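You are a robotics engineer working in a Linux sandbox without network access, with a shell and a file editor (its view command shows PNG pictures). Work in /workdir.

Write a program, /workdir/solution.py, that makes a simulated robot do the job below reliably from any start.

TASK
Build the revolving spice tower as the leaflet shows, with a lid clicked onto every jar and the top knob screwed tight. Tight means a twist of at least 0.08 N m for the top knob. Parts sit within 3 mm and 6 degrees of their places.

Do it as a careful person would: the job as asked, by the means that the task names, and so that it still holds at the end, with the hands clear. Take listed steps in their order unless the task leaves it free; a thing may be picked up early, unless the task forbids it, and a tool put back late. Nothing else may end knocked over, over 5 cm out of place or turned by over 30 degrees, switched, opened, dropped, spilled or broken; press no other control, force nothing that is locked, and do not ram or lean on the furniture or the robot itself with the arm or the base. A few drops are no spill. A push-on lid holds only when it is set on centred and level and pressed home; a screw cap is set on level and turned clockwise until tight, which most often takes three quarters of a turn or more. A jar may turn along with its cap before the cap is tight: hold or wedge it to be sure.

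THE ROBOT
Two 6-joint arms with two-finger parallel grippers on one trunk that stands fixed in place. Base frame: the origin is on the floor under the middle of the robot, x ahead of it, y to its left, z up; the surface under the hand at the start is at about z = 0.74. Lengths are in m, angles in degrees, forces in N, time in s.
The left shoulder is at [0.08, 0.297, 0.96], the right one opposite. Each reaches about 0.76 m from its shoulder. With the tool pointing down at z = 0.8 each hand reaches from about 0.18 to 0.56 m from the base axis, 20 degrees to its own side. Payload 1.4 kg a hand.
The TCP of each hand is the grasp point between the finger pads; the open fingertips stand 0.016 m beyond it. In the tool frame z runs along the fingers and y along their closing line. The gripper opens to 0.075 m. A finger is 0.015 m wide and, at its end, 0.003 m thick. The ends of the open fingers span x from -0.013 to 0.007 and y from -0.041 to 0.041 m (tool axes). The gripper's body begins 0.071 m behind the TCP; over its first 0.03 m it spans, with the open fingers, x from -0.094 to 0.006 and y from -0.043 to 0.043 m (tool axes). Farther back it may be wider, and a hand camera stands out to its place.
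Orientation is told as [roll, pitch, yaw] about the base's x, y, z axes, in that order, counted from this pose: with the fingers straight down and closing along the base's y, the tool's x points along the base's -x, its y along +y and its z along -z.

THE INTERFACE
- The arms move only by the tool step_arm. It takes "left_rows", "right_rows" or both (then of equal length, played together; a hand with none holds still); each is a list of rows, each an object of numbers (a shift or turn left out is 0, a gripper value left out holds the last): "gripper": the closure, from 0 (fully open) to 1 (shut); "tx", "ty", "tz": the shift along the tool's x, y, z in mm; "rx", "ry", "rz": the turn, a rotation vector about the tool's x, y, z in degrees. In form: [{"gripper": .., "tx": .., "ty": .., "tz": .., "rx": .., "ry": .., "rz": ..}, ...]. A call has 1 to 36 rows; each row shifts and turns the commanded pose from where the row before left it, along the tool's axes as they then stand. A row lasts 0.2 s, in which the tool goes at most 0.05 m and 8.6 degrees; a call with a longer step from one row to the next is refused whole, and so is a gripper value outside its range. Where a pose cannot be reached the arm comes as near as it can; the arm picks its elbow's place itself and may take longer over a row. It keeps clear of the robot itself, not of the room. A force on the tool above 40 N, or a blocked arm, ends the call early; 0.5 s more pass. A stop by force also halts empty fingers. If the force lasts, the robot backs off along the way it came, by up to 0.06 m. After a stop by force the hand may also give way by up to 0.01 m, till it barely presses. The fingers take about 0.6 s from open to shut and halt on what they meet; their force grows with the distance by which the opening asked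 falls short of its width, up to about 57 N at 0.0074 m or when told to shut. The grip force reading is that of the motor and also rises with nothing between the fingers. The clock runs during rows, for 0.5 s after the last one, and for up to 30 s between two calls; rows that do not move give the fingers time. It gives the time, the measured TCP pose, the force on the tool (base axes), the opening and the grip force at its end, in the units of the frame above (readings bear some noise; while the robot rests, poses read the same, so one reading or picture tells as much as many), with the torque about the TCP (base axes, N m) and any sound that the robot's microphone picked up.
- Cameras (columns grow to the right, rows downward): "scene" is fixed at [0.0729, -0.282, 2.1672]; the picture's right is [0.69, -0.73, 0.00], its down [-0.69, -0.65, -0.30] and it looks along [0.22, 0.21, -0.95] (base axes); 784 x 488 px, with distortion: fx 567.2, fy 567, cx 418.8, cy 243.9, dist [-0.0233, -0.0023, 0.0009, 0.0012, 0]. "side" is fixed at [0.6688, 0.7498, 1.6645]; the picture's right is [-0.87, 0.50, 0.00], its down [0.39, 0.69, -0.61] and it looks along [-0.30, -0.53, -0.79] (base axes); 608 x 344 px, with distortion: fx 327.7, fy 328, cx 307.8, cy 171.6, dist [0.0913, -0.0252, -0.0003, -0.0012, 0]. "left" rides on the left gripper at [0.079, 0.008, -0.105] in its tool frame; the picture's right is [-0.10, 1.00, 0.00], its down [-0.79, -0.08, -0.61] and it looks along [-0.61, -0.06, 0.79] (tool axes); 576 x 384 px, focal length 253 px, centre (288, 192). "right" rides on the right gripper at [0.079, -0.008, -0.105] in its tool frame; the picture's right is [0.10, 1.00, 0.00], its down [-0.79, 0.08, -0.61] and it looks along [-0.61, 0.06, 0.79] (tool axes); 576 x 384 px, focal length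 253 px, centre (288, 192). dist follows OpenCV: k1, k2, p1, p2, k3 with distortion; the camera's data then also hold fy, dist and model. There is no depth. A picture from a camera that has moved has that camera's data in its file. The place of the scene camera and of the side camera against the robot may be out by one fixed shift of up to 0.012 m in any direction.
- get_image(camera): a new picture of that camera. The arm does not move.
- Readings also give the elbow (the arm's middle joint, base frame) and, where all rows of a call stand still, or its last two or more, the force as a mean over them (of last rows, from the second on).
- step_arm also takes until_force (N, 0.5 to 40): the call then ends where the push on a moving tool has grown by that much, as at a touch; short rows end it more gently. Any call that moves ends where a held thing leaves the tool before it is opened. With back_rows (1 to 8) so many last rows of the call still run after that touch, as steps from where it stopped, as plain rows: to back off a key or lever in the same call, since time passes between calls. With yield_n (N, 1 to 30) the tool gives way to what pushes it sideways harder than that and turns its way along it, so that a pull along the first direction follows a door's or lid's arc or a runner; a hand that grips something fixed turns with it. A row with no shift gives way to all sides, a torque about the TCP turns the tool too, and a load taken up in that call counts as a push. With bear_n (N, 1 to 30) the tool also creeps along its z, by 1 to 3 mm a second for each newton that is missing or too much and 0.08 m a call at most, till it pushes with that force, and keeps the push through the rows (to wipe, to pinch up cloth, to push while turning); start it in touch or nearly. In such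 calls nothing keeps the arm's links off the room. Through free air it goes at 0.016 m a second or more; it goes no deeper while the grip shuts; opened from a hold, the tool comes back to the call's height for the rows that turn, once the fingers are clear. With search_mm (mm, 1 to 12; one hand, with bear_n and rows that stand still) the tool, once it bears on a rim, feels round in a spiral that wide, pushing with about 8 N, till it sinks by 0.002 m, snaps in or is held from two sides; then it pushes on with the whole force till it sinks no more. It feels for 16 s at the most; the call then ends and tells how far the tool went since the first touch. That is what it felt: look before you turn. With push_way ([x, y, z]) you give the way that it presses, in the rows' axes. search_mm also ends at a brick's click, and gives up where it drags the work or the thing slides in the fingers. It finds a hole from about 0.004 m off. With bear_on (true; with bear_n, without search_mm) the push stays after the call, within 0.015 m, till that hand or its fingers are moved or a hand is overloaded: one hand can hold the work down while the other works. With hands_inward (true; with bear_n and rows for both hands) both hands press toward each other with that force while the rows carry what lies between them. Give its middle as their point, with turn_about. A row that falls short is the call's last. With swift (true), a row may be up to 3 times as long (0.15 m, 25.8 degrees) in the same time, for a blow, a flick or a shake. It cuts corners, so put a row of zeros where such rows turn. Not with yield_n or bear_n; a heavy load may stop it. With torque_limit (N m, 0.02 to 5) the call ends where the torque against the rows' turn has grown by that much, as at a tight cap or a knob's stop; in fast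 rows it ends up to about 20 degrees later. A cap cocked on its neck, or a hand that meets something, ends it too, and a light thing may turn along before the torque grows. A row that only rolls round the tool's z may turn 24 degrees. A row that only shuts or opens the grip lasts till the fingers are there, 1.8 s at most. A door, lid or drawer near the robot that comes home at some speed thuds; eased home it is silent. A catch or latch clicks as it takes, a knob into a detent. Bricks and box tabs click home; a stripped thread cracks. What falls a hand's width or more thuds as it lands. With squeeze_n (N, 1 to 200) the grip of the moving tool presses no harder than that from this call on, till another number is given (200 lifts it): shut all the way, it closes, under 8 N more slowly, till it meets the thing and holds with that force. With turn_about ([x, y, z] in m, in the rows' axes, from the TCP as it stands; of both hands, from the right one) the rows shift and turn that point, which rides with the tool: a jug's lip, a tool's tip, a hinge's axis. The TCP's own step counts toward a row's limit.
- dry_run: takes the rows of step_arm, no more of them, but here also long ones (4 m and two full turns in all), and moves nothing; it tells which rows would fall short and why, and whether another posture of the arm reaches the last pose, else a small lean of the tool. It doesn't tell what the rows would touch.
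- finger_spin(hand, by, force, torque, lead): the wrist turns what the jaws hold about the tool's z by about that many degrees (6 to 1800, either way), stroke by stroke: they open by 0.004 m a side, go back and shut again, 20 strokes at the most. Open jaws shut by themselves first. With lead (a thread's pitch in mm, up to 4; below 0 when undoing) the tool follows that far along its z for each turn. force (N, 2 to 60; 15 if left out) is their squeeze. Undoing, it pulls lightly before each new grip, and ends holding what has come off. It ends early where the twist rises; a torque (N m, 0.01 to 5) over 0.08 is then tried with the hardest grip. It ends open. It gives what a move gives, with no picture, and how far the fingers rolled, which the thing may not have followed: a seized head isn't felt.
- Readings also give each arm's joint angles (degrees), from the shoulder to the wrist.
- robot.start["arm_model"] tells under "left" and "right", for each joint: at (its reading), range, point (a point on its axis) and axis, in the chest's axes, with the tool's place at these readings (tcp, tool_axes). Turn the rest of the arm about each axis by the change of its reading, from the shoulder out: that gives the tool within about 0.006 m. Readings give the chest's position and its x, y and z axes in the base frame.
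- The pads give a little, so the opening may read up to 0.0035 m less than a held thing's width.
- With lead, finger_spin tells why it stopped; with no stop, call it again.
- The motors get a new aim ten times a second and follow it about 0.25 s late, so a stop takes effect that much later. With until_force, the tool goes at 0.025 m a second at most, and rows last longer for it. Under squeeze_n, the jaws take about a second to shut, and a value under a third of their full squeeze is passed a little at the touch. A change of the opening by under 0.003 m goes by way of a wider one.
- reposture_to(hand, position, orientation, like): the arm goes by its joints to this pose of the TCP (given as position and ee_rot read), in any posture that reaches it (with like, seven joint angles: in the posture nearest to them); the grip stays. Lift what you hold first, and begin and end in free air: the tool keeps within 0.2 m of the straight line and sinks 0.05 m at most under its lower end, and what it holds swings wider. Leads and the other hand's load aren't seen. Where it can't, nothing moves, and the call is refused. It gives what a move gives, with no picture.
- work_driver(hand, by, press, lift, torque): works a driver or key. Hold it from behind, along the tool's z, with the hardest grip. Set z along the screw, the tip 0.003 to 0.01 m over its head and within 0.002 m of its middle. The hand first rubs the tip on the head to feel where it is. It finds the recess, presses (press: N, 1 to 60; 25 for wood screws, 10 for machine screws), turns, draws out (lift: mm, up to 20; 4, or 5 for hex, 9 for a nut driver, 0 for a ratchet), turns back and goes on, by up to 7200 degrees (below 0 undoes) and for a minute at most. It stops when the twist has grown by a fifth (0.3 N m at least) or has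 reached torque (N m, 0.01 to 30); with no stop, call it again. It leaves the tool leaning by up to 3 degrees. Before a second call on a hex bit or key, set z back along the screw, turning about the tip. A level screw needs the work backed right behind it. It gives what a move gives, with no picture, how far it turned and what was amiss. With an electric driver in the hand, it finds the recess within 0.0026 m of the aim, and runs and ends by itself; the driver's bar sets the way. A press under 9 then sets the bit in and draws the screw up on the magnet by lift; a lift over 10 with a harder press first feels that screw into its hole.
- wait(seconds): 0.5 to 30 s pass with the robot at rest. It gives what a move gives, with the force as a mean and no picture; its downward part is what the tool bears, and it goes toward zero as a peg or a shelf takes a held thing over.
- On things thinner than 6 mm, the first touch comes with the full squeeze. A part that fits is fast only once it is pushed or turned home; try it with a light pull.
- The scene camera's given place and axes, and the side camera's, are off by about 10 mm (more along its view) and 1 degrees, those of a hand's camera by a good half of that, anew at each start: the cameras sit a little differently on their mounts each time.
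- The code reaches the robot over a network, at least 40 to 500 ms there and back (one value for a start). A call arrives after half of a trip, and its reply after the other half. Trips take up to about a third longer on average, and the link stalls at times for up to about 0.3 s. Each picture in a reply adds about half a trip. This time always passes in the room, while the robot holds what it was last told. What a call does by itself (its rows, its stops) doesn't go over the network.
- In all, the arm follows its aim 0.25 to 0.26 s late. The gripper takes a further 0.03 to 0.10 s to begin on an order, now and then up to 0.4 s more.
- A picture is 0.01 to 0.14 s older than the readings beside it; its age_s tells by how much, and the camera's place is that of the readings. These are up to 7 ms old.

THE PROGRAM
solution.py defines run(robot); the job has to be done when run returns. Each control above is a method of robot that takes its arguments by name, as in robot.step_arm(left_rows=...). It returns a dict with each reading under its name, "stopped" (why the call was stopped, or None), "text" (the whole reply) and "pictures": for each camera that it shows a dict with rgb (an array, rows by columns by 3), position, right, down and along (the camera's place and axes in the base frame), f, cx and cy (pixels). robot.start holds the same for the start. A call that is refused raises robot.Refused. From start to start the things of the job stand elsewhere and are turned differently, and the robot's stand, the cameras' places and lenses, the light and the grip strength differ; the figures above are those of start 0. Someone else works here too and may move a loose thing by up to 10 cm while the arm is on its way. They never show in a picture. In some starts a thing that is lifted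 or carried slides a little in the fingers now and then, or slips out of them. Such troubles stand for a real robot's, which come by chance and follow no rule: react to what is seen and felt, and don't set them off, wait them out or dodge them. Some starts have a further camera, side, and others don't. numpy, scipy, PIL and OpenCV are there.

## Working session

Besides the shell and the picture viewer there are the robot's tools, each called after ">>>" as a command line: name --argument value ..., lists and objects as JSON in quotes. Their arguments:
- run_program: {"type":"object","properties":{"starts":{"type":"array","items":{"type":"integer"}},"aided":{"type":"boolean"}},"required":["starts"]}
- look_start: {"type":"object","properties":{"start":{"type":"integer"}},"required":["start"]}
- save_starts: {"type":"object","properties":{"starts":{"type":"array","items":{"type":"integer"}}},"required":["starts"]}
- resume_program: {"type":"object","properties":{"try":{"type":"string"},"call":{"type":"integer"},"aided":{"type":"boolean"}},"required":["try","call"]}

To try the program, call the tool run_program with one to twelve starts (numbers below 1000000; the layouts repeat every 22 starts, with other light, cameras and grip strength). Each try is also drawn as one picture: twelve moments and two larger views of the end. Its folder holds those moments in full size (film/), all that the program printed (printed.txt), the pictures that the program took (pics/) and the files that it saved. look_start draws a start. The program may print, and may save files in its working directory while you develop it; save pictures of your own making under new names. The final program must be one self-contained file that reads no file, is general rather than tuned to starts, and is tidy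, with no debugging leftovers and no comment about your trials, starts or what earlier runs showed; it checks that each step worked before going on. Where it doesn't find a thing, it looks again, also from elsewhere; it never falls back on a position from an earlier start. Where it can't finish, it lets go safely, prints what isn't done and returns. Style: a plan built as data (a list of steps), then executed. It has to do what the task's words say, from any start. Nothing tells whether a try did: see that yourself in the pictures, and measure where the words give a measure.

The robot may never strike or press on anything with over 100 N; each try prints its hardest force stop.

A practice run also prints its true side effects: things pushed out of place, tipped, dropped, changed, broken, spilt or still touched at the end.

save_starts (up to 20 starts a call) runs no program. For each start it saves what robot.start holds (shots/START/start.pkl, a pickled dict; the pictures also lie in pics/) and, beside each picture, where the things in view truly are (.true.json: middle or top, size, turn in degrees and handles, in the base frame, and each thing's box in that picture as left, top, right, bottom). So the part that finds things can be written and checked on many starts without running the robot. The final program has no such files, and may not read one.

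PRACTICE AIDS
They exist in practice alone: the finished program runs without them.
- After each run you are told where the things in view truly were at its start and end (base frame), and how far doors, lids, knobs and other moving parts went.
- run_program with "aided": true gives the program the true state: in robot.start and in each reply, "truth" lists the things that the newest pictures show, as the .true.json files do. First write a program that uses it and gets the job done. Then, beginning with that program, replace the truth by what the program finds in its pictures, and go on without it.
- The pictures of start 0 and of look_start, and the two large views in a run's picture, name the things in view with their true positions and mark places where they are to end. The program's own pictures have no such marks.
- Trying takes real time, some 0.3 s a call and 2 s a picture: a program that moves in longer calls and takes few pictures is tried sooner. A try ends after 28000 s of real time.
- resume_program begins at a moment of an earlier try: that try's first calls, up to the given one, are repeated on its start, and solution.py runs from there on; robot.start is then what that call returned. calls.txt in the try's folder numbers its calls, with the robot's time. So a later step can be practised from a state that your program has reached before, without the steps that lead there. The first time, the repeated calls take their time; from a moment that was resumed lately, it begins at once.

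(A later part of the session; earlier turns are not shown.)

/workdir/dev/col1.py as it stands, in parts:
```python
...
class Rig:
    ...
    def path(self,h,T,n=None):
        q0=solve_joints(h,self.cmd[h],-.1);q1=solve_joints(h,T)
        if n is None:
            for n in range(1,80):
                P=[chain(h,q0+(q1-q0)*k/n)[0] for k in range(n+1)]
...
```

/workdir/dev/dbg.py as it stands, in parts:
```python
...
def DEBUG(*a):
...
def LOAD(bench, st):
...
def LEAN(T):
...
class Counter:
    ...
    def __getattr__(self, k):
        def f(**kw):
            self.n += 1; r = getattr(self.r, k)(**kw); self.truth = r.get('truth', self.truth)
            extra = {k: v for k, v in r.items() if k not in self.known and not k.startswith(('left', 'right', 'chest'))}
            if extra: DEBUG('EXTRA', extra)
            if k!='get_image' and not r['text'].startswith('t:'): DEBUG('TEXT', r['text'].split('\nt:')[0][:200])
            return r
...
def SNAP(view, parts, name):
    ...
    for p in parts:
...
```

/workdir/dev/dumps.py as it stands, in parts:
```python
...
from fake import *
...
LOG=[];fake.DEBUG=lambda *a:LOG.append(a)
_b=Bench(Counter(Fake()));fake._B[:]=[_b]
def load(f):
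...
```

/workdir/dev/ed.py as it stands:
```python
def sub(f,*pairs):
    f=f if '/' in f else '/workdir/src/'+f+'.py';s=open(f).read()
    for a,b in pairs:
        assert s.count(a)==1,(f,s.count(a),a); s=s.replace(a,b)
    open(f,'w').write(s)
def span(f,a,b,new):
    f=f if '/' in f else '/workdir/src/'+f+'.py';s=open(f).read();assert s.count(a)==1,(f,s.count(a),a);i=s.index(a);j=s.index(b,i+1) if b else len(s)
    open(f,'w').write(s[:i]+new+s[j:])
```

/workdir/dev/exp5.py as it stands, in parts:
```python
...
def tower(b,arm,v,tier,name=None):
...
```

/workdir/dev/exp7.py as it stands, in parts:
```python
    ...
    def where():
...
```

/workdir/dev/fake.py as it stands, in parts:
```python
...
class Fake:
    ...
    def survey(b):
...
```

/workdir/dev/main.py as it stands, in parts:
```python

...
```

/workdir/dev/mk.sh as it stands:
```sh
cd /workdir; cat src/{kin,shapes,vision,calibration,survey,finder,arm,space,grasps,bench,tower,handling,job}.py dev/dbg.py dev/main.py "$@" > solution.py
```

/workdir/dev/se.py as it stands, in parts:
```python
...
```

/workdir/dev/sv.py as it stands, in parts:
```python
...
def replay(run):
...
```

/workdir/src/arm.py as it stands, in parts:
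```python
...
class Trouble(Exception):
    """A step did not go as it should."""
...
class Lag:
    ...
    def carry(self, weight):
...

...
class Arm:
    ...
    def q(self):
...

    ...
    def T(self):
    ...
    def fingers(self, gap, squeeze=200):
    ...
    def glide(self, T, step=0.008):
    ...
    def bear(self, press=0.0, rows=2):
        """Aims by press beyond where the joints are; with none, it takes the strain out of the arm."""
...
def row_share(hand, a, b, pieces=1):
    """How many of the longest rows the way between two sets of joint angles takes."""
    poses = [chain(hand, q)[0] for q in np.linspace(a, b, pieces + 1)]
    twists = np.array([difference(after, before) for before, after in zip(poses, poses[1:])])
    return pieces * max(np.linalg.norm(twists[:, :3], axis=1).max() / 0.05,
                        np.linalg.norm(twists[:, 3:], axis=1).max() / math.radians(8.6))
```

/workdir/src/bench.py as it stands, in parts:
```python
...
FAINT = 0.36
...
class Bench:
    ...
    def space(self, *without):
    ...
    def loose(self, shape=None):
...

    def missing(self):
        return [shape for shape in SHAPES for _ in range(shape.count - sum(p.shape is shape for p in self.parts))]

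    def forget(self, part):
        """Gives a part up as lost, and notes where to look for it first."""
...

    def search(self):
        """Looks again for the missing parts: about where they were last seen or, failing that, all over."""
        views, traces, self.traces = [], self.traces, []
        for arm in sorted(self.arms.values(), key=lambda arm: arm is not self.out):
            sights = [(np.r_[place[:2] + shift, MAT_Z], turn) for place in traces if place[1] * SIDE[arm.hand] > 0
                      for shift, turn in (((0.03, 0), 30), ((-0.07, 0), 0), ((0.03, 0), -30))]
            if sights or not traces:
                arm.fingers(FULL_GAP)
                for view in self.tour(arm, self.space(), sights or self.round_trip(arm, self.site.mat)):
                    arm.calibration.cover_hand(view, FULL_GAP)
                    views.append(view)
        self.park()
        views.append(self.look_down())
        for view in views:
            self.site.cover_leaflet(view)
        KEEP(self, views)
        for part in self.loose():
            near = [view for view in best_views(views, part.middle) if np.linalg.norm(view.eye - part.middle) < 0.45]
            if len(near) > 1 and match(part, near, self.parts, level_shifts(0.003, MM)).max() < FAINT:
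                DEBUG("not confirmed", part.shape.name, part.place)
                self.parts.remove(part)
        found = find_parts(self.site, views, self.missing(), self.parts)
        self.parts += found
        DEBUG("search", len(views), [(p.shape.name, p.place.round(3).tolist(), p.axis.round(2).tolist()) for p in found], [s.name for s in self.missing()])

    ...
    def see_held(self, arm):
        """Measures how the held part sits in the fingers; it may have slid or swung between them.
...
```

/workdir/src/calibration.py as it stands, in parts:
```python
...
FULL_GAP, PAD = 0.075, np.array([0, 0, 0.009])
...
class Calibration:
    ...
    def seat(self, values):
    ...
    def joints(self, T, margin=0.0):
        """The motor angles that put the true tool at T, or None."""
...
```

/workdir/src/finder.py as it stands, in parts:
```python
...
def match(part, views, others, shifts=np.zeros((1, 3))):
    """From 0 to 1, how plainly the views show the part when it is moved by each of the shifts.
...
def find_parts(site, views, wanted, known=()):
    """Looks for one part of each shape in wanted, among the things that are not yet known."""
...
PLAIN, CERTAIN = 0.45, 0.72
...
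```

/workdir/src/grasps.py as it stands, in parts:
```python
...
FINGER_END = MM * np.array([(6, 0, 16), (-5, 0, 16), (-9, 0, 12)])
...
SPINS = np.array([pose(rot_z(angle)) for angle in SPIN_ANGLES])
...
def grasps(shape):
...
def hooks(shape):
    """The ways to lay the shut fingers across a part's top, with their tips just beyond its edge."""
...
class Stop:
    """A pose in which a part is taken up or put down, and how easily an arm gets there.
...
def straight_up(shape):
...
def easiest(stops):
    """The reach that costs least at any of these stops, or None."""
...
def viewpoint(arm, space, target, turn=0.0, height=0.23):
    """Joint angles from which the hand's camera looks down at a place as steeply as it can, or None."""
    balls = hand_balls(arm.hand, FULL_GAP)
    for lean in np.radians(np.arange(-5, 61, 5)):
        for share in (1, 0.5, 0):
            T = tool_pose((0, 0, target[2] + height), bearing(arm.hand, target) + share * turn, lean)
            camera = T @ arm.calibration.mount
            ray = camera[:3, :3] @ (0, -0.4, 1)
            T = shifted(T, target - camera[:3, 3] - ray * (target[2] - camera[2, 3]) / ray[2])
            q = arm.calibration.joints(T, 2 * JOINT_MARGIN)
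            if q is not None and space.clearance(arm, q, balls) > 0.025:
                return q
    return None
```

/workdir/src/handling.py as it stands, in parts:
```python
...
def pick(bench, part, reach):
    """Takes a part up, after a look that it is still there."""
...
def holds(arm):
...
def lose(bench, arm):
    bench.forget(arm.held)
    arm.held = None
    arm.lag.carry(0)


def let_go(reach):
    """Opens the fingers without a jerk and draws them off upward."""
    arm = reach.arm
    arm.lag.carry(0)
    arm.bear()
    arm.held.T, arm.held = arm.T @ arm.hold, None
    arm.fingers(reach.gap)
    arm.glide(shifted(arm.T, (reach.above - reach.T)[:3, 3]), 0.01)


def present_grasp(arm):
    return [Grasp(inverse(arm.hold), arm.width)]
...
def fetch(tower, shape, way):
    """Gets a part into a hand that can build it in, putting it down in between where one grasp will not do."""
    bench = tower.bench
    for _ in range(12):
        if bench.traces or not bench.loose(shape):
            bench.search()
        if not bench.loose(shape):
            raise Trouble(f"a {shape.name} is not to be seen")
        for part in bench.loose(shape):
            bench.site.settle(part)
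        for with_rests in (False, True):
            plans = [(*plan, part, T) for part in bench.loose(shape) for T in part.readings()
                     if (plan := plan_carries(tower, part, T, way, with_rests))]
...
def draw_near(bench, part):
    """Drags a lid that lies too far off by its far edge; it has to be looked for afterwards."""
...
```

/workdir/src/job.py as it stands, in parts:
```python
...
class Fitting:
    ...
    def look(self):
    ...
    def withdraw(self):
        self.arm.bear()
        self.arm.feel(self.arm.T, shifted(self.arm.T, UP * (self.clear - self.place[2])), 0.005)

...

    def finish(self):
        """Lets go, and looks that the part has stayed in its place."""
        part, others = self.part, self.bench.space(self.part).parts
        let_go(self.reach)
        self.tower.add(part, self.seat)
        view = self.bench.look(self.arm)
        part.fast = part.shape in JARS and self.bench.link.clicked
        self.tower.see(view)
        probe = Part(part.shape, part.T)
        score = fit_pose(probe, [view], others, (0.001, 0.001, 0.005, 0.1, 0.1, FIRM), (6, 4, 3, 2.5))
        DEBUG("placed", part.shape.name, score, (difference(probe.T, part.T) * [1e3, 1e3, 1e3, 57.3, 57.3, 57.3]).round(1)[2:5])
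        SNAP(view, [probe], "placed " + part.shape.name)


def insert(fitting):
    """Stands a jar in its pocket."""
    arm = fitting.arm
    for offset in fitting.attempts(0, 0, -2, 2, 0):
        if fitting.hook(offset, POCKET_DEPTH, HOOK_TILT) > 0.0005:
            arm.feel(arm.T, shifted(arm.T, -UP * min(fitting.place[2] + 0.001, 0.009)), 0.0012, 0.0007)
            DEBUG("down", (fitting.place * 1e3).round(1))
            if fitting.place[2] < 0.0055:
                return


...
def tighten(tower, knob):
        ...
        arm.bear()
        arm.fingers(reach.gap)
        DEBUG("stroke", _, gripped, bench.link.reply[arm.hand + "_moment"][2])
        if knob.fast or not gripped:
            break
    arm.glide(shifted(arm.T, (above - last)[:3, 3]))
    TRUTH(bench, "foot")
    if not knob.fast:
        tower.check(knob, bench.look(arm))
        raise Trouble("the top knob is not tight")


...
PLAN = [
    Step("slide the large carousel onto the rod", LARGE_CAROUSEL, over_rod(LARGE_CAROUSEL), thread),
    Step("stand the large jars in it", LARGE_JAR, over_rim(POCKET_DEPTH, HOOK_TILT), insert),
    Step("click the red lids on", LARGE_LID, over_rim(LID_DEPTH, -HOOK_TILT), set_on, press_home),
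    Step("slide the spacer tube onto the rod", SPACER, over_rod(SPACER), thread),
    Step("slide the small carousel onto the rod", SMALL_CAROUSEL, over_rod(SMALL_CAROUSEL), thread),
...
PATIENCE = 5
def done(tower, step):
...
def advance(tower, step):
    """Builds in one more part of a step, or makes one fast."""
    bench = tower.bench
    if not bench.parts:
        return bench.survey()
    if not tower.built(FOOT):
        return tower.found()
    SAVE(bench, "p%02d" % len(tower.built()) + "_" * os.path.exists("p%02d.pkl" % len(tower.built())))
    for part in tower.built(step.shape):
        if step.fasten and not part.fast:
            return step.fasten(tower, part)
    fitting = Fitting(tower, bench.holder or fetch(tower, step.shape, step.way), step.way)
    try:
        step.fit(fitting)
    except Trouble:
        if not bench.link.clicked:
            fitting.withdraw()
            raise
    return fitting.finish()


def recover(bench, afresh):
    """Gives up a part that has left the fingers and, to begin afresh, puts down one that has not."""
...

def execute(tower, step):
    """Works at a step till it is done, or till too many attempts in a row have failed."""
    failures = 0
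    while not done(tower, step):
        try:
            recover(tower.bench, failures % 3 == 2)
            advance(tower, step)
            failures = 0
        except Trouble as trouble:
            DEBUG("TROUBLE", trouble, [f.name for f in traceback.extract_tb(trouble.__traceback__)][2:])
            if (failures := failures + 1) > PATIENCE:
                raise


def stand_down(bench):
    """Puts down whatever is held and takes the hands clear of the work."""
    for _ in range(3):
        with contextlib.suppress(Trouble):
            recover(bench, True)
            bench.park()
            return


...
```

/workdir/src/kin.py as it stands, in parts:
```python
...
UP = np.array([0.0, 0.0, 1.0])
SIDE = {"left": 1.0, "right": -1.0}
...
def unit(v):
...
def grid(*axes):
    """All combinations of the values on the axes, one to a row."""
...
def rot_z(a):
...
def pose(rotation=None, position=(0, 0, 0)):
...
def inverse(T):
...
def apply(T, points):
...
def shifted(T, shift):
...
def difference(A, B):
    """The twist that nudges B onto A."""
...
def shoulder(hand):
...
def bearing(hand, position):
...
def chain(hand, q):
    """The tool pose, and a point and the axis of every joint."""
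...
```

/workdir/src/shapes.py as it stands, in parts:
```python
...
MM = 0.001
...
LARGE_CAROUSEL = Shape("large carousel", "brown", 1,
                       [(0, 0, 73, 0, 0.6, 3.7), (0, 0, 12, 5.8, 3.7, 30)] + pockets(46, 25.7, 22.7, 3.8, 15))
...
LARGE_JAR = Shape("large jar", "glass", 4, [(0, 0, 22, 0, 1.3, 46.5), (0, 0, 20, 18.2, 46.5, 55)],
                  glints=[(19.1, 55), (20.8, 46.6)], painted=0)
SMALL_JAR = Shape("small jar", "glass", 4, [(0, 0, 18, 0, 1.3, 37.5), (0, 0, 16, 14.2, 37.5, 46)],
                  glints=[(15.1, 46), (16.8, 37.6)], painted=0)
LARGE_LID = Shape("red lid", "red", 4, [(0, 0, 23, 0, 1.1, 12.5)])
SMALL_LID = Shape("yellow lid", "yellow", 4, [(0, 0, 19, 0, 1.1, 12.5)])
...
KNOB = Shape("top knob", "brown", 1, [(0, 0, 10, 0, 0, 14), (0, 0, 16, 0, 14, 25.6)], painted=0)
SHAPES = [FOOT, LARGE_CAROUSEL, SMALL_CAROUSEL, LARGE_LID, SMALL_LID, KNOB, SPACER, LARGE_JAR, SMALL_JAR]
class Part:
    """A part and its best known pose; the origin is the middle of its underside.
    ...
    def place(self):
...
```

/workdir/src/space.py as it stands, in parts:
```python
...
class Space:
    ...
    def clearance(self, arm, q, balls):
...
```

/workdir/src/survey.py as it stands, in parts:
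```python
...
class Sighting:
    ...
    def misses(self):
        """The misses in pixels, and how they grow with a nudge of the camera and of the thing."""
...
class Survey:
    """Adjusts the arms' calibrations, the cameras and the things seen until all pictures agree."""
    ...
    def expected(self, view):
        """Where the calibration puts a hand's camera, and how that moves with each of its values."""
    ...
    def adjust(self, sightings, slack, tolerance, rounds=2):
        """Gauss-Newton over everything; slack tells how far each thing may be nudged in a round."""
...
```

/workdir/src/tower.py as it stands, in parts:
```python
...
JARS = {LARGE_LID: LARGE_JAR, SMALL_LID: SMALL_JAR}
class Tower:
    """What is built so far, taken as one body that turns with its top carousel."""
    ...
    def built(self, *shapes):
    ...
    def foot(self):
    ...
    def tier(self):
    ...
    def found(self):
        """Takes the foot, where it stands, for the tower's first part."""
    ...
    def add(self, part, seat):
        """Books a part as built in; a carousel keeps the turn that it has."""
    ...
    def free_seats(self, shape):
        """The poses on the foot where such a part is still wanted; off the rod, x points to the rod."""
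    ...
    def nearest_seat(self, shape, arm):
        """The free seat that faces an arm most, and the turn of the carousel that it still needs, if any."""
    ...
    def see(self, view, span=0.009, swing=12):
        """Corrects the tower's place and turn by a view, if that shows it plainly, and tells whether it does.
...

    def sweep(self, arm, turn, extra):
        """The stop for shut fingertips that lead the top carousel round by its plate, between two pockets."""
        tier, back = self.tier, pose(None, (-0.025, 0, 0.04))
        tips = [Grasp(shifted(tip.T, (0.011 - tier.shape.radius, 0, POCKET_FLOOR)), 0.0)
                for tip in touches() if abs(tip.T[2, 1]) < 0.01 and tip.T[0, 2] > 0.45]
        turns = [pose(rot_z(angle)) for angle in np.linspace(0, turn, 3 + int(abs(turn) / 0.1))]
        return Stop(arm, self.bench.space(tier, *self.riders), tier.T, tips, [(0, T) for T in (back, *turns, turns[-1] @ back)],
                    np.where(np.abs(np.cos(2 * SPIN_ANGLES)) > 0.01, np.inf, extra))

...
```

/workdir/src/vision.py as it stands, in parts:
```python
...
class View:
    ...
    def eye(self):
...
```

```bash
cd /workdir && cat > /tmp/t.py <<'EOF'
import sys,json;sys.path.insert(0,'/workdir/dev')
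from se import *
for d in sorted(glob.glob('/workdir/runs/019*')):
  R={h:[] for h in SIDE}
  for f in sorted(glob.glob(d+'/d*.pkl')):
    v=pickle.load(open(f,'rb'))['view']
    if v['camera'] in R: R[v['camera']].append((f[-15:-4],(inverse(chain(v['camera'],v['q'])[0])@v['given'])[:3,3]*1e3))
  for h,r in R.items():
    A=np.array([x[1] for x in r]);e=np.linalg.norm(A-np.median(A,0),axis=1);print(d[-2:],h,len(e),np.percentile(e,[50,90,100]),[(r[k][0],round(e[k],1)) for k in np.nonzero(e>.6)[0]])
EOF
python3 /tmp/t.py
```

```text
44 left 97 [0.401 0.943 1.4  ] [('/d0210_held', np.float64(0.8)), ('d0235_tower', np.float64(0.9)), ('d0249_tower', np.float64(0.8)), ('/d0263_held', np.float64(0.7)), ('d0286_tower', np.float64(1.3)), ('d0300_tower', np.float64(0.9)), ('d0309_loose', np.float64(0.7)), ('/d0316_held', np.float64(0.9)), ('d0339_loose', np.float64(0.9)), ('d0384_tower', np.float64(0.9)), ('d0393_loose', np.float64(1.0)), ('/d0398_held', np.float64(1.0)), ('d0424_tower', np.float64(0.9)), ('d0437_tower', np.float64(0.8)), ('d0479_tower', np.float64(1.0)), ('d0493_tower', np.float64(0.7)), ('d0639_loose', np.float64(0.7)), ('/d0645_held', np.float64(0.7)), ('d0718_tower', np.float64(0.9)), ('d0732_tower', np.float64(1.0)), ('/d0853_held', np.float64(0.6)), ('d0933_tower', np.float64(1.1)), ('d0947_tower', np.float64(0.8)), ('d0955_loose', np.float64(0.7)), ('d1023_tower', np.float64(0.8)), ('d1042_loose', np.float64(0.7)), ('/d1058_held', np.float64(1.4)), ('/d1089_held', np.float64(1.4))]
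44 right 36 [0.458 0.907 1.178] [('d0161_loose', np.float64(0.8)), ('d0747_loose', np.float64(0.6)), ('d0776_tower', np.float64(1.2)), ('d0790_tower', np.float64(0.8)), ('d0797_loose', np.float64(0.9)), ('/d0809_held', np.float64(0.8)), ('d0890_loose', np.float64(0.7)), ('/d0895_held', np.float64(0.8)), ('d0994_loose', np.float64(1.1)), ('/d1000_held', np.float64(0.9)), ('/d1002_held', np.float64(0.9)), ('d1009_loose', np.float64(0.9))]
45 left 123 [0.622 1.213 1.8  ] [('d0109_loose', np.float64(1.4)), ('/d0116_held', np.float64(1.2)), ('d0210_tower', np.float64(0.6)), ('d0225_tower', np.float64(0.8)), ('d0248_tower', np.float64(1.2)), ('d0261_loose', np.float64(1.8)), ('/d0269_held', np.float64(1.6)), ('d0304_tower', np.float64(0.7)), ('d0320_tower', np.float64(0.9)), ('d0331_loose', np.float64(1.2)), ('/d0339_held', np.float64(1.5)), ('d0376_loose', np.float64(1.1)), ('/d0384_held', np.float64(1.4)), ('/d0391_held', np.float64(0.9)), ('d0401_loose', np.float64(0.9)), ('d0407_tower', np.float64(1.0)), ('d0424_tower', np.float64(0.9)), ('d0433_loose', np.float64(1.7)), ('/d0444_held', np.float64(1.6)), ('/d0453_held', np.float64(0.6)), ('d0453_tower', np.float64(0.6)), ('d0478_loose', np.float64(1.0)), ('d0502_loose', np.float64(0.9)), ('/d0509_held', np.float64(1.1)), ('d0540_tower', np.float64(0.7)), ('d0555_tower', np.float64(1.0)), ('d0575_tower', np.float64(0.6)), ('d0585_loose', np.float64(1.5)), ('/d0592_held', np.float64(1.2)), ('d0623_tower', np.float64(1.3)), ('d0640_tower', np.float64(0.6)), ('d0648_loose', np.float64(0.8)), ('/d0655_held', np.float64(0.8)), ('/d0662_held', np.float64(0.7)), ('d0662_tower', np.float64(0.7)), ('d0681_tower', np.float64(0.7)), ('d0702_tower', np.float64(1.2)), ('d0719_tower', np.float64(0.8)), ('d0777_loose', np.float64(0.8)), ('d0839_tower',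 np.float64(0.6)), ('/d0852_held', np.float64(1.4)), ('/d0918_held', np.float64(0.6)), ('d0940_tower', np.float64(0.6)), ('d1011_tower', np.float64(0.6)), ('d1026_tower', np.float64(1.0)), ('/d1045_held', np.float64(0.6)), ('d1131_tower', np.float64(1.0)), ('d1147_tower', np.float64(1.0)), ('d1170_tower', np.float64(0.6)), ('d1464_loose', np.float64(0.7)), ('/d1470_held', np.float64(1.0)), ('/d1494_held', np.float64(0.6)), ('d1510_loose', np.float64(0.8)), ('d1542_tower', np.float64(0.7)), ('d1624_tower', np.float64(0.9)), ('d1646_tower', np.float64(0.9)), ('d1718_tower', np.float64(0.9)), ('d1790_tower', np.float64(0.8)), ('d1864_tower', np.float64(0.8)), ('d1928_tower', np.float64(0.9)), ('d1977_tower', np.float64(0.9)), ('d2001_tower', np.float64(0.9)), ('d2026_tower', np.float64(0.8)), ('d2050_tower', np.float64(0.8)), ('d2075_tower', np.float64(0.8)), ('d2102_tower', np.float64(0.7)), ('d2125_tower', np.float64(0.6))]
45 right 42 [0.798 2.251 2.974] [('d0960_loose', np.float64(1.0)), ('/d0967_held', np.float64(1.0)), ('d1092_loose', np.float64(2.3)), ('/d1099_held', np.float64(1.8)), ('/d1104_held', np.float64(3.0)), ('d1114_loose', np.float64(3.0)), ('d1190_loose', np.float64(2.7)), ('/d1197_held', np.float64(2.3)), ('/d1206_held', np.float64(0.6)), ('d1206_tower', np.float64(0.6)), ('d1222_tower', np.float64(0.6)), ('d1230_loose', np.float64(1.1)), ('/d1236_held', np.float64(1.0)), ('d1260_tower', np.float64(0.9)), ('d1267_tower', np.float64(1.3)), ('d1283_tower', np.float64(0.9)), ('d1292_loose', np.float64(1.4)), ('/d1299_held', np.float64(1.3)), ('d1335_tower', np.float64(1.4)), ('d1351_tower', np.float64(1.1)), ('d1359_loose', np.float64(0.7)), ('/d1366_held', np.float64(0.8)), ('d1397_tower', np.float64(1.5)), ('d1414_tower', np.float64(1.4)), ('d1424_tower',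 np.float64(1.0)), ('d1439_tower', np.float64(0.7)), ('d1566_loose', np.float64(0.7)), ('/d1573_held', np.float64(0.7)), ('/d1578_held', np.float64(0.8)), ('d1578_tower', np.float64(0.8))]
47 left 56 [0.401 0.776 1.216] [('d0519_tower', np.float64(0.7)), ('d0565_tower', np.float64(0.7)), ('d0579_tower', np.float64(0.7)), ('d0589_loose', np.float64(0.7)), ('/d0595_held', np.float64(0.7)), ('d0663_tower', np.float64(0.7)), ('d0744_loose', np.float64(0.8)), ('/d0750_held', np.float64(1.2)), ('d0783_tower', np.float64(0.8)), ('d0965_tower', np.float64(0.8)), ('d1030_tower', np.float64(0.6)), ('d1045_tower', np.float64(0.7)), ('d1143_loose', np.float64(0.6)), ('d1181_tower', np.float64(0.6)), ('d1195_tower', np.float64(0.8)), ('d1320_loose', np.float64(1.2)), ('/d1326_held', np.float64(1.1))]
47 right 91 [0.505 1.285 1.774] [('/d0187_held', np.float64(1.8)), ('d0227_tower', np.float64(0.6)), ('d0259_loose', np.float64(1.3)), ('/d0266_held', np.float64(1.0)), ('d0301_tower', np.float64(0.8)), ('d0316_tower', np.float64(0.8)), ('d0332_loose', np.float64(1.3)), ('/d0339_held', np.float64(1.3)), ('d0376_tower', np.float64(1.3)), ('d0402_loose', np.float64(1.5)), ('/d0410_held', np.float64(1.6)), ('d0440_tower', np.float64(1.2)), ('d0452_tower', np.float64(0.6)), ('d0861_loose', np.float64(0.9)), ('/d0867_held', np.float64(0.9)), ('d0980_loose', np.float64(1.4)), ('/d0987_held', np.float64(1.5)), ('d1096_loose', np.float64(0.8)), ('/d1102_held', np.float64(1.0)), ('d1257_tower', np.float64(0.6)), ('d1272_tower', np.float64(1.3)), ('d1294_tower', np.float64(0.6)), ('d1374_loose', np.float64(1.2)), ('/d1380_held', np.float64(1.0)), ('d1456_tower', np.float64(1.0)), ('d1475_tower', np.float64(1.1)), ('d1543_tower', np.float64(1.1)), ('d1612_tower', np.float64(0.8)), ('d1681_tower', np.float64(1.2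)), ('d1740_tower', np.float64(1.0)), ('d1763_tower', np.float64(0.7)), ('d1786_tower', np.float64(1.1)), ('d1808_tower', np.float64(1.0)), ('d1830_tower', np.float64(1.1)), ('d1852_tower', np.float64(1.1)), ('d1874_tower', np.float64(1.2)), ('d1898_tower', np.float64(1.2))]
48 left 43 [0.402 0.917 1.187] [('d0328_loose', np.float64(1.0)), ('/d0335_held', np.float64(0.9)), ('d0379_loose', np.float64(0.8)), ('/d0385_held', np.float64(1.0)), ('d0475_tower', np.float64(0.9)), ('d0490_tower', np.float64(0.9)), ('d0498_loose', np.float64(0.6)), ('/d0504_held', np.float64(0.6)), ('d0533_tower', np.float64(0.8)), ('d0549_tower', np.float64(1.0)), ('d0555_loose', np.float64(0.7)), ('d0804_tower', np.float64(0.8)), ('d0820_tower', np.float64(1.2)), ('d0830_tower', np.float64(0.6)), ('d1090_tower', np.float64(0.7)), ('/d1103_held', np.float64(0.7))]
48 right 73 [0.571 1.083 1.432] [('d0158_loose', np.float64(0.8)), ('/d0165_held', np.float64(0.8)), ('d0191_tower', np.float64(0.9)), ('d0205_tower', np.float64(1.0)), ('/d0219_held', np.float64(0.6)), ('d0245_tower', np.float64(1.4)), ('d0260_tower', np.float64(1.1)), ('d0268_loose', np.float64(0.9)), ('/d0275_held', np.float64(0.9)), ('d0301_tower', np.float64(1.2)), ('d0430_loose', np.float64(0.6)), ('/d0436_held', np.float64(0.8)), ('/d0441_held', np.float64(0.6)), ('d0441_tower', np.float64(0.6)), ('/d0614_held', np.float64(0.7)), ('d0614_tower', np.float64(0.7)), ('d0646_tower', np.float64(0.8)), ('d0651_loose', np.float64(0.9)), ('d0718_loose', np.float64(1.0)), ('/d0726_held', np.float64(1.3)), ('d0746_tower', np.float64(0.7)), ('d0859_loose', np.float64(1.1)), ('/d0866_held', np.float64(1.1)), ('d0892_tower', np.float64(1.4)), ('d0907_tower', np.float64(1.0)), ('/d0924_held', np.float64(0.7)), ('d0924_tower', np.float64(0.7)),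 ('d0945_loose', np.float64(0.9)), ('/d0976_held', np.float64(0.8)), ('d1004_tower', np.float64(0.8)), ('d1018_tower', np.float64(1.3)), ('d1026_loose', np.float64(0.7)), ('/d1032_held', np.float64(0.8))]
54 left 146 [0.379 0.844 1.253] [('d0086_loose', np.float64(1.1)), ('/d0092_held', np.float64(1.0)), ('d0140_loose', np.float64(0.7)), ('/d0147_held', np.float64(0.8)), ('d0236_tower', np.float64(0.8)), ('d0322_tower', np.float64(0.8)), ('d0347_tower', np.float64(1.0)), ('d0370_loose', np.float64(1.0)), ('/d0377_held', np.float64(1.2)), ('d0400_tower', np.float64(0.7)), ('d0410_loose', np.float64(1.2)), ('/d0415_held', np.float64(0.7)), ('d0437_tower', np.float64(0.7)), ('d0467_loose', np.float64(1.0)), ('/d0473_held', np.float64(0.7)), ('d0516_tower', np.float64(0.8)), ('d0524_loose', np.float64(1.3)), ('/d0530_held', np.float64(1.0)), ('d0573_tower', np.float64(0.8)), ('d0609_tower', np.float64(0.8)), ('/d0747_held', np.float64(0.9)), ('d0747_tower', np.float64(0.9)), ('/d0801_held', np.float64(0.8)), ('d0801_tower', np.float64(0.8)), ('d0833_tower', np.float64(1.1)), ('d0874_tower', np.float64(0.9)), ('d1084_tower', np.float64(0.7)), ('d1639_tower', np.float64(0.6)), ('d1681_tower', np.float64(0.7)), ('d1978_tower', np.float64(0.7)), ('d2042_tower', np.float64(0.6))]
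54 right 46 [0.33  0.951 1.613] [('d0275_loose', np.float64(0.6)), ('/d0284_held', np.float64(0.7)), ('/d0687_held', np.float64(0.6)), ('d0687_tower', np.float64(0.6)), ('d0715_tower', np.float64(0.9)), ('d0904_loose', np.float64(0.8)), ('/d0910_held', np.float64(0.8)), ('d0934_tower', np.float64(1.1)), ('/d0962_held', np.float64(0.7)), ('d0984_tower', np.float64(0.6)), ('d0990_loose', np.float64(1.0)), ('/d0995_held', np.float64(0.7)), ('d1100_loose', np.float64(0.7)), ('/d1106_held', np.float64(0.7)), ('d1132_tower', np.float64(1.2)), ('d1146_tower', np.float64(0.7)), ('d1153_loose', np.float64(1.5)), ('/d1158_held', np.float64(1.6))]
58 left 47 [0.298 0.707 0.798] [('/d0218_held', np.float64(0.7)), ('/d0341_held', np.float64(0.7)), ('d0443_loose', np.float64(0.8)), ('/d0558_held', np.float64(0.8)), ('d0566_loose', np.float64(0.7)), ('d0569_loose', np.float64(0.6)), ('/d0575_held', np.float64(0.7)), ('d0693_loose', np.float64(0.7)), ('/d0699_held', np.float64(0.8))]
58 right 45 [0.436 1.081 1.521] [('d0184_tower', np.float64(1.1)), ('d0268_tower', np.float64(0.6)), ('d0280_tower', np.float64(1.0)), ('d0297_tower', np.float64(1.2)), ('d0306_tower', np.float64(1.1)), ('d0404_tower', np.float64(0.9)), ('d0413_tower', np.float64(1.5)), ('/d0642_held', np.float64(0.7)), ('d0738_tower', np.float64(1.3)), ('d0777_tower', np.float64(1.3)), ('d0849_tower', np.float64(1.0)), ('/d0862_held', np.float64(0.7))]
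```

```bash
cd /workdir && cat > dev/pl.py <<'EOF'
from dumps import *
import re
fake.SNAP=lambda *a:0
R=collections.defaultdict(list);N=collections.defaultdict(list)
sh=grid([-1,0,1],[-1,0,1],np.arange(-2,3.1,1))*MM
for d in sorted(glob.glob('/workdir/runs/%s*'%sys.argv[1])):
    for l in open(d+'/log.txt'):
        if m:=re.match(r'(\d+) placed',l):
            b,v,st=load(d+'/d%04d_tower.pkl'%int(m[1]));t=Tower(b);t.see(v);pad=apply(st['tool'],PAD)
            p=min((p for p in t.built() if p.shape.name in l),key=lambda p:np.linalg.norm(p.middle-pad))
            if p.shape is KNOB: p.T=shifted(p.T,UP*.006)
            R[p.shape.name].append(match(p,[v],b.parts,sh).max())
    for f in sorted(glob.glob(d+'/d*_tower.pkl'))[::2]:
        b,v,st=load(f);t=Tower(b)
        if v.camera=='scene' or t.tier is t.foot: continue
        jar,lid=(LARGE_JAR,LARGE_LID) if t.tier.shape is LARGE_CAROUSEL else (SMALL_JAR,SMALL_LID)
        s=jar if t.free_seats(jar) else lid
        if b.holder or not t.free_seats(s) or not t.see(v,swing=32): continue
        p=Part(s,t.foot.T@t.nearest_seat(s,b.arms[v.camera])[0]);N[s.name].append(match(p,[v],b.parts,sh).max())
for k in R: print(k,np.sort(R[k])[:12].round(2),np.median(R[k]).round(2),'absent',np.sort(N[k])[-6:].round(2))
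EOF
python3 dev/pl.py 019
```

```text
large carousel [0.   0.69 0.79 0.82 0.86 0.89] 0.8 absent []
large jar [0.34 0.4  0.4  0.41 0.49 0.52 0.56 0.57 0.57 0.62 0.63 0.63] 0.64 absent [0.27 0.28 0.31 0.33 0.33 0.44]
red lid [0.9  0.9  0.91 0.91 0.91 0.91 0.91 0.91 0.91 0.91 0.92 0.92] 0.92 absent [0.14 0.14 0.14 0.17 0.25 0.42]
spacer tube [0. 0. 0. 0. 0.] 0.0 absent []
small carousel [0.67 0.72 0.75 0.81 0.82] 0.75 absent []
small jar [0.36 0.42 0.44 0.51 0.56 0.59 0.6  0.61 0.64 0.65 0.66 0.67] 0.65 absent [0.12 0.13 0.18 0.19 0.2  0.25]
yellow lid [0.39 0.85 0.89 0.89 0.89 0.9  0.9  0.9  0.9  0.9  0.9  0.9 ] 0.9 absent [0.17 0.18 0.18 0.18 0.21 0.27]
top knob [0.6  0.68 0.74] 0.68 absent []
```

```bash
cd /workdir && cat > /tmp/e.py <<'EOF'
import sys;sys.path.insert(0,'/workdir/dev')
from ed import *
span('arm','    return pieces * max(np.linalg.norm(twists[:, :3]','','''    shift, turn = pieces * np.linalg.norm(twists.reshape(-1, 2, 3), axis=2).max(0)
    return max(shift / 0.05, turn / math.radians(8.6), np.abs(b - a).max() / math.radians(9))
''')
sub('grasps',("if q is not None and space.clearance(arm, q, balls) > 0.025:","if q is not None and q[2] > math.radians(42) and space.clearance(arm, q, balls) > 0.025:"))
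sub('bench',('''    def search(self):
        """Looks again for the missing parts: about where they were last seen or, failing that, all over."""''',
'''    def search(self, *doubted):
        """Looks for the missing parts, and for more of the doubted shapes: where they last were, or else all over."""'''),
("find_parts(self.site, views, self.missing(), self.parts)","find_parts(self.site, views, [*self.missing(), *doubted], self.parts)"),
('''    def missing(self):
        return [shape for shape in SHAPES for _ in range(shape.count - sum(p.shape is shape for p in self.parts))]
''','''    def lack(self, shape):
        return shape.count - sum(part.shape is shape for part in self.parts)

    def missing(self):
        return [shape for shape in SHAPES for _ in range(self.lack(shape))]
'''))
sub('tower',('''    def sweep(self, arm, turn, extra):''','''    def check(self, part, view, felt):
        """Gives up a part that does not show in its seat, unless it was felt there and turns up nowhere else."""
        bench, rises = self.bench, range(-2, 10 if part.shape is KNOB else 5)
        score = match(part, [view], bench.parts, grid([-1, 0, 1], [-1, 0, 1], rises) * MM).max()
        DEBUG("placed", part.shape.name, score, felt)
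        SNAP(view, [part], "placed " + part.shape.name)
        if score > (FAINT if felt else PLAIN):
            return
        if felt:
            bench.traces.append(part.place)
            bench.search(part.shape)
            if bench.lack(part.shape) >= 0:
                return
        bench.forget(part)
        raise Trouble(f"the {part.shape.name} has not stayed in its place")

    def sweep(self, arm, turn, extra):'''))
sub('handling',('''    arm.glide(shifted(arm.T, (reach.above - reach.T)[:3, 3]), 0.01)
''','''    arm.glide(shifted(arm.T, np.minimum((reach.above - reach.T)[:3, 3], 0.058)), 0.01)
'''),("if bench.traces or not bench.loose(shape):","if (bench.traces and bench.missing()) or not bench.loose(shape):"))
span('job','    def finish(self):','def insert(fitting):','''    def finish(self, felt):
        """Lets go, and looks that the part has stayed in its place."""
        arm, part = self.arm, self.part
        part.fast = part.shape in JARS and self.bench.link.clicked
        try:
            let_go(self.reach)
        finally:
            self.tower.add(part, self.seat)
        view = self.bench.look(arm)
        if self.reach.above[2, 3] > arm.T[2, 3] + 0.02:
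            arm.glide(self.reach.above, 0.012)
        self.tower.see(view)
        self.tower.check(part, view, felt or part.fast)


''')
sub('job',("UP * (self.clear - self.place[2])), 0.005)","UP * max(self.clear - self.place[2], 0)), 0.005)"),
("tower.check(knob, bench.look(arm))","tower.check(knob, bench.look(arm), True)"),
('''        if not bench.link.clicked:
            fitting.withdraw()
            raise
    return fitting.finish()
''','''        if holds(fitting.arm) and not bench.link.clicked:
            fitting.withdraw()
            raise
        DEBUG("TROUBLE in fit", traceback.format_exc().splitlines()[-1])
        return fitting.finish(False)
    return fitting.finish(True)
'''))
sub('handling',('''    arm.lag.carry(0)
    arm.bear()
    arm.held.T, arm.held = arm.T @ arm.hold, None
    arm.fingers(reach.gap)
''','''    arm.held.T, arm.held = arm.T @ arm.hold, None
    arm.lag.carry(0)
    with contextlib.suppress(Trouble):
        arm.bear()
    arm.fingers(reach.gap)
'''))
span('job','def execute(tower, step):','def stand_down','''def execute(tower, step):
    """Works at a step till it is done, or till too many attempts have failed."""
    failures, in_a_row = 0, 0
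    while not done(tower, step):
        try:
            recover(tower.bench, in_a_row % 3 == 2)
            advance(tower, step)
            in_a_row = 0
        except (Trouble, ValueError) as trouble:
            DEBUG("TROUBLE", trouble, [f.name for f in traceback.extract_tb(trouble.__traceback__)][2:])
            failures, in_a_row = failures + 1, in_a_row + 1
            if in_a_row > PATIENCE or failures > 3 * PATIENCE:
                raise Trouble(trouble) from None


''')
sub('/workdir/dev/dbg.py',("            self.n += 1; r = getattr(self.r, k)(**kw); self.truth","            self.n += 1; r = getattr(self.r, k)(**kw)\n            if r.get('t', 0) > CAP[0]: raise KeyError('time cap')\n            self.truth"),("_B = []\n","_B = []; CAP = [2700]\n"))
EOF
python3 /tmp/e.py; cat > dev/exp8.py <<'EOF'

def execute(tower, step):
    if step is not PLAN[0]: return
    bench=tower.bench; CAP[0]=520
    if not bench.parts: bench.survey(); tower.found()
    far=lambda p:min(np.linalg.norm((p.place-shoulder(h))[:2]) for h in SIDE)
    for k in range(5):
      try:
        lid=max(bench.loose(LARGE_LID)+bench.loose(SMALL_LID),key=far); DEBUG('far',far(lid),lid.place)
        reach=easiest([Stop(arm,bench.space(lid),lid.T,grasps(lid.shape),straight_up(lid.shape),np.array([[g.cost] for g in grasps(lid.shape)])) for arm in bench.arms.values()])
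        if reach and k:
            DEBUG('pick',LEAN(reach.T),reach.grasp.cost); pick(bench,lid,reach); raise KeyError
        draw_near(bench,lid); bench.search()
      except Trouble as t: DEBUG('TROUBLE',t)
    raise Trouble('done')
EOF
bash dev/mk.sh; timeout 550 python3 dev/fake.py 019_start58 p09 2>&1 | grep -E "plan|touch|TROUB|Error|File|real|stroke|END" | head -30 | cut -c1-200
```

```text
0 TROUBLE the red lid is out of reach ['fetch', 'draw_near', 'touch']
0 TROUBLE the red lid is out of reach ['fetch', 'draw_near', 'touch']
0 TROUBLE the red lid is out of reach ['fetch', 'draw_near', 'touch']
0 TROUBLE the red lid is out of reach ['fetch', 'draw_near', 'touch']
0 TROUBLE the red lid is out of reach ['fetch', 'draw_near', 'touch']
0 TROUBLE the red lid is out of reach ['fetch', 'draw_near', 'touch']
7 END
 real 2.05346417427063
```

```bash
cd /workdir && cat > dev/far3.py <<'EOF'
from dumps import *
from dumps import _b as b
for f in ('019_start58/p09','019_start48/p18'):
    LOAD(b,pickle.load(open('/workdir/runs/%s.pkl'%f,'rb')))
    far=lambda p:min(np.linalg.norm((p.place-shoulder(h))[:2]) for h in SIDE)
    part=max(b.loose(LARGE_LID)+b.loose(SMALL_LID),key=far);arm=b.arms['left' if part.place[1]>0 else 'right']
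    print(f,far(part),part.place,arm.calibration.values[18:24]*1e3,np.degrees(arm.calibration.values[:6]),apply(inverse(b.site.leaflet),part.place))
    inward=unit((shoulder(arm.hand)-part.place)*(1,1,0));options=hooks(part.shape);stroke=inward*.05
    behind=np.array([SPINS[:,:3,:3]@unit(apply(h.T,FINGER_END[0])*(1,1,0))@-inward for h in options])
    for back in (0,.004,.008,.012,.02):
        way=[(s,np.eye(4)) for s in (0,stroke,stroke+UP*.03,UP*.03)]
        s=Stop(arm,b.space(part),pose(None,part.top+inward*back),options,way,np.where(behind>0,12*(1-behind),np.inf));ok=np.isfinite(s.costs)
        print(back,ok.sum(),behind[ok].max() if ok.any() else 0,end=' ');t=time.time();r=easiest([s])
        if r: print(np.degrees(arm.joints(r.T)).round(),(apply(r.T,(0,0,.016))-r.place[:3,3])@rot_z(bearing(arm.hand,part.place))*1e3,round(math.degrees(math.acos(-r.T[2,2]))),end='')
        g=easiest([Stop(arm,b.space(part),shifted(part.T,inward*back),grasps(part.shape),straight_up(part.shape))])
        print(round(time.time()-t,1),g and (LEAN(g.T),g.grasp.cost))
EOF
python3 dev/far3.py
```

```text
019_start58/p09 0.737913423111757 [0.78 0.12 0.74] [-10.18   3.63  -0.94   1.51 -16.67  -0.  ] [ 1.19 -0.04 -0.56 -4.52 -1.13 -1.97] [0.04 0.27 0.  ]
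0 2 0.4468666192315458 0.0 None
0.004 11 0.5898291859376401 0.0 None
0.008 28 0.6901866753310345 [ 16.  92.  29.  -4.  82. -62.] [ 16.49 -25.71   5.19] 680.0 None
0.012 64 0.925775242284037 [ 16.  90.  34.  -7.  82. -62.] [ 16.49 -25.71   5.19] 680.0 None
0.02 195 0.9999987483435184 [ 13.  92.  29.  -4.  79. -63.] [28.58 -0.45  5.19] 680.0 None
019_start48/p18 0.7167231714178606 [ 0.77 -0.41  0.74] [  6.94  -1.23  -5.12  -1.38 -14.2   -0.  ] [-0.41  0.02 -0.52  2.68 -0.93  0.8 ] [ 0.06 -0.39  0.  ]
0 761 0.9999996016636046 [ -8.  83.  41. -10.  81. -46.] [26.05  6.74  5.86] 640.0 None
0.004 881 0.9999996016636046 [ -7.  85.  31.   1.  87. -23.] [24.64  9.93  5.77] 600.0 None
0.008 1018 0.9999999537365726 [ -8.  84.  33.   0.  86. -24.] [27.26  2.13  5.77] 600.0 (52, np.float64(3.453785605518526))
0.012 1181 0.9999999537365726 [ -8.  82.  38.  -2.  86. -24.] [27.26  2.13  5.77] 600.0 (52, np.float64(3.453785605518526))
0.02 1474 0.9999999659623654 [ -8.  79.  45.  -6.  86. -24.] [27.26  2.13  5.77] 600.0 (52, np.float64(3.453785605518526))
```

```bash
cd /workdir && cat > dev/h8.py <<'EOF'
from dumps import *
from dumps import _b
import json
fake.SNAP=lambda *a:0
for d in sorted(glob.glob('/workdir/runs/%s*'%sys.argv[1])):
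    LOAD(_b,pickle.load(open(d+'/p01.pkl','rb')));T=json.load(open('/workdir/shots/%d/pics/000_scene.true.json'%(int(d.split('start')[1])%22)))['things'];P=[];Q=[]
    for p in _b.parts:
        t=min(T,key=lambda t:np.linalg.norm(np.array(t['centre'])-p.middle))
        if np.linalg.norm(t['centre']-p.middle)<.035:P.append(p.middle);Q.append(t['centre'])
    P,Q=np.array(P),np.array(Q);R=Rotation.align_vectors(Q-Q.mean(0),P-P.mean(0))[0].as_matrix();W=pose(R,Q.mean(0)-R@P.mean(0))
    print(d[-7:],'true shoulder offsets',[((apply(W@a.calibration.seat(a.calibration.values),shoulder(h))-shoulder(h))*1e3).round() for h,a in _b.arms.items()]);O=[]
    for f in sorted(glob.glob(d+'/d*_held.pkl')):
        b,v,st=load(f);arm=b.holder;p=arm.held
        if 'jar' not in p.shape.name: continue
        b.see_held(arm)
        if LOG[-1][1]<.55: continue
        c=apply(W,p.middle);t=min(st['truth'],key=lambda t:np.linalg.norm(t['centre']-c));e=(t['centre']-c)@rot_z(bearing(arm.hand,c))*1e3
        O.append((arm.hand[0],round(np.linalg.norm((c-shoulder(arm.hand))[:2])*100),LEAN(st['tool']),*map(int,e.round())))
    print('  ',' | '.join('%s%d/%d %d,%d,%d'%o for o in sorted(O)))
EOF
python3 dev/h8.py 019
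```

```text
start44 true shoulder offsets [array([ 7., -2., -2.]), array([ 3., -5., -3.])]
   l22/36 0,1,0 | l32/40 1,1,-1 | l43/24 -1,0,0 | l43/48 2,0,-1 | l48/12 -2,-1,3 | l54/40 1,-1,-1 | r41/32 0,0,0 | r46/32 0,1,0 | r52/51 1,0,-1 | r54/44 -1,0,1 | r54/44 0,0,0 | r67/52 1,1,0
start45 true shoulder offsets [array([ 10.,  -1., -10.]), array([ 8.,  0., -4.])]
   l21/-24 -3,-1,2 | l24/36 -5,1,1 | l30/36 -5,0,1 | l34/-46 -2,-3,2 | l35/-26 -3,2,3 | l35/36 -4,0,0 | l40/8 -4,1,2 | l43/20 -1,0,0 | l43/48 -4,0,0 | l43/48 -4,0,1 | l44/48 -5,-1,0 | l44/68 -4,0,0 | r25/-19 1,-1,-1 | r42/-26 1,2,-2 | r42/-22 -1,0,-2 | r47/28 -1,0,0 | r53/76 1,0,0 | r54/44 -1,0,1
start47 true shoulder offsets [array([ 6., -1., -3.]), array([-7., -3., -1.])]
   l34/24 1,0,-1 | r27/16 -1,2,0 | r28/20 -1,0,0 | r39/48 0,1,0 | r44/16 -1,1,-1 | r46/31 0,0,-1 | r46/52 -1,0,-1 | r46/60 1,0,-1 | r46/72 -1,1,-1 | r47/28 -1,1,0 | r47/28 0,0,0 | r53/52 -1,2,-1 | r59/40 0,-1,1 | r61/52 -1,2,-1
start48 true shoulder offsets [array([-4.,  0.,  1.]), array([ 9., -2., -5.])]
   l38/41 0,-1,-1 | l55/52 1,0,-1 | l59/40 0,0,0 | r32/38 -3,0,0 | r40/28 -2,0,0 | r43/40 -2,1,0 | r49/40 -2,0,0 | r52/28 -2,0,1 | r52/39 -1,0,0 | r52/51 -1,1,0 | r53/35 -1,0,0 | r53/40 -1,0,0 | r59/40 0,1,1
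start54 true shoulder offsets [array([-5., -1., -2.]), array([ 9., -0., -5.])]
   l19/-4 -1,1,0 | l27/36 -1,-1,0 | l36/56 -1,0,0 | l38/8 -1,1,0 | l54/27 0,1,0 | l54/28 -2,-1,-1 | r53/55 -5,-1,0 | r58/36 -1,0,-1 | r61/40 0,0,-1 | r61/44 0,0,0 | r66/52 0,2,0
start58 true shoulder offsets [array([-21.,   2.,  -2.]), array([13.,  1., -9.])]
   l41/60 -3,1,3 | l56/52 -1,-1,2 | l62/60 -2,1,2 | l71/61 -9,0,3 | r36/40 -6,-1,0 | r52/51 -5,-1,1
```

```bash
cd /workdir && cat > dev/sv3.py <<'EOF'
from sv import *
keep={}
_p=Survey.polish
def polish(s,slack,reaches): keep['s']=s;keep['slack']=slack;keep['S']=_p(s,slack,reaches);return keep['S']
Survey.polish=polish
for run in sys.argv[1:]:
    b=replay(run);b.survey();s=keep['s'];S=keep['S'];f0={id(v):v.f.copy() for v in s.views};print(run)
    for e in (0,-.01,.01,0):
        for v in s.views[1:]: v.f=f0[id(v)]*(1+e)
        s.adjust(S,keep['slack'],1,3);o=[]
        for h,a in b.arms.items():
            c=a.calibration;m=np.concatenate([x.misses()[0] for x in S if x.view.camera==h]);D=np.array([difference(v.T,s.expected(v)[0]) for v in s.views if v.camera==h])
            o.append('%s %.3f view rms %.2fmm %.2fdeg chi %.0f seat %s'%(h,np.median(np.abs(m)),D[:,:3].std()*1e3,D[:,3:].std()*57.3,(((c.values-c.USUAL)/c.SPREAD)**2).sum(),(c.values[18:23]*1e3).round()))
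        print('  ',e,*o)
    print([LEAN(v.T@inverse(b.arms[v.camera].calibration.mount)) for v in s.views[1:]],[round(math.degrees(v.q[2])) for v in s.views[1:]])
EOF
python3 dev/sv3.py 019_start{45,58,47}
```

```text
019_start45
   0 left 0.265 view rms 0.40mm 0.08deg chi 18 seat [-0.  0. -9.  2. -9.] right 0.298 view rms 0.32mm 0.05deg chi 4 seat [  4.   1.  -4.  -0. -10.]
   -0.01 left 0.274 view rms 0.46mm 0.08deg chi 22 seat [ -0.  -1. -11.   4.  -6.] right 0.307 view rms 0.38mm 0.06deg chi 9 seat [ 4.  2. -7. -3. -8.]
   0.01 left 0.273 view rms 0.45mm 0.09deg chi 27 seat [ -1.   1.  -7.   1. -11.] right 0.314 view rms 0.39mm 0.05deg chi 13 seat [  4.  -0.  -1.   3. -12.]
   0 left 0.266 view rms 0.40mm 0.08deg chi 19 seat [-1.  0. -9.  2. -9.] right 0.299 view rms 0.32mm 0.05deg chi 4 seat [  5.   1.  -4.  -0. -10.]
[-2, 8, 19, 12, -2, -7, -7, 8, -6, 3, 19, 18, 4, -7, 4, 18] [83, 47, 24, 61, 71, 106, 98, 69, 102, 63, 41, 57, 71, 98, 74, 55]
019_start58
   0 left 0.332 view rms 0.37mm 0.09deg chi 23 seat [ -1.   5.  -2.   1. -17.] right 0.263 view rms 0.57mm 0.14deg chi 26 seat [ -2.   2.  -8.  -2. -20.]
   -0.01 left 0.345 view rms 0.37mm 0.09deg chi 41 seat [  5.   3.  -6.   4. -14.] right 0.276 view rms 0.60mm 0.14deg chi 45 seat [ -9.   4. -12.  -5. -17.]
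   0.01 left 0.345 view rms 0.44mm 0.12deg chi 27 seat [ -2.   6.   3.  -2. -19.] right 0.275 view rms 0.63mm 0.14deg chi 36 seat [ -1.   0.  -4.  -0. -22.]
   0 left 0.334 view rms 0.41mm 0.09deg chi 28 seat [  2.   5.  -2.   1. -17.] right 0.264 view rms 0.58mm 0.13deg chi 31 seat [ -6.   2.  -8.  -2. -20.]
[5, 20, 35, 29, 13, 6, 15, 30, 2, 17, 28, 17, 8, -3, -2, 13] [87, 55, 49, 23, 52, 85, 71, 48, 77, 52, 41, 33, 63, 92, 82, 45]
019_start47
   0 left 0.326 view rms 0.27mm 0.06deg chi 15 seat [ 16.   2.  -2.  -1. -19.] right 0.255 view rms 0.25mm 0.05deg chi 14 seat [-18.   1.  -1.   0. -19.]
   -0.01 left 0.331 view rms 0.33mm 0.07deg chi 27 seat [ 20.   1.  -6.   1. -18.] right 0.264 view rms 0.40mm 0.07deg chi 24 seat [-21.   2.  -4.  -3. -16.]
   0.01 left 0.338 view rms 0.37mm 0.06deg chi 26 seat [ 14.   3.   1.  -3. -21.] right 0.267 view rms 0.28mm 0.06deg chi 20 seat [-16.  -1.   2.   4. -22.]
   0 left 0.326 view rms 0.27mm 0.06deg chi 16 seat [ 17.   2.  -3.  -1. -19.] right 0.255 view rms 0.25mm 0.05deg chi 15 seat [-18.   1.  -1.   0. -19.]
[-6, 4, 18, 10, -1, -6, -6, 9, -3, 7, 17, 17, 3, -3, 2, 17] [93, 58, 58, 53, 82, 114, 92, 66, 105, 71, 34, 64, 79, 112, 85, 67]
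```

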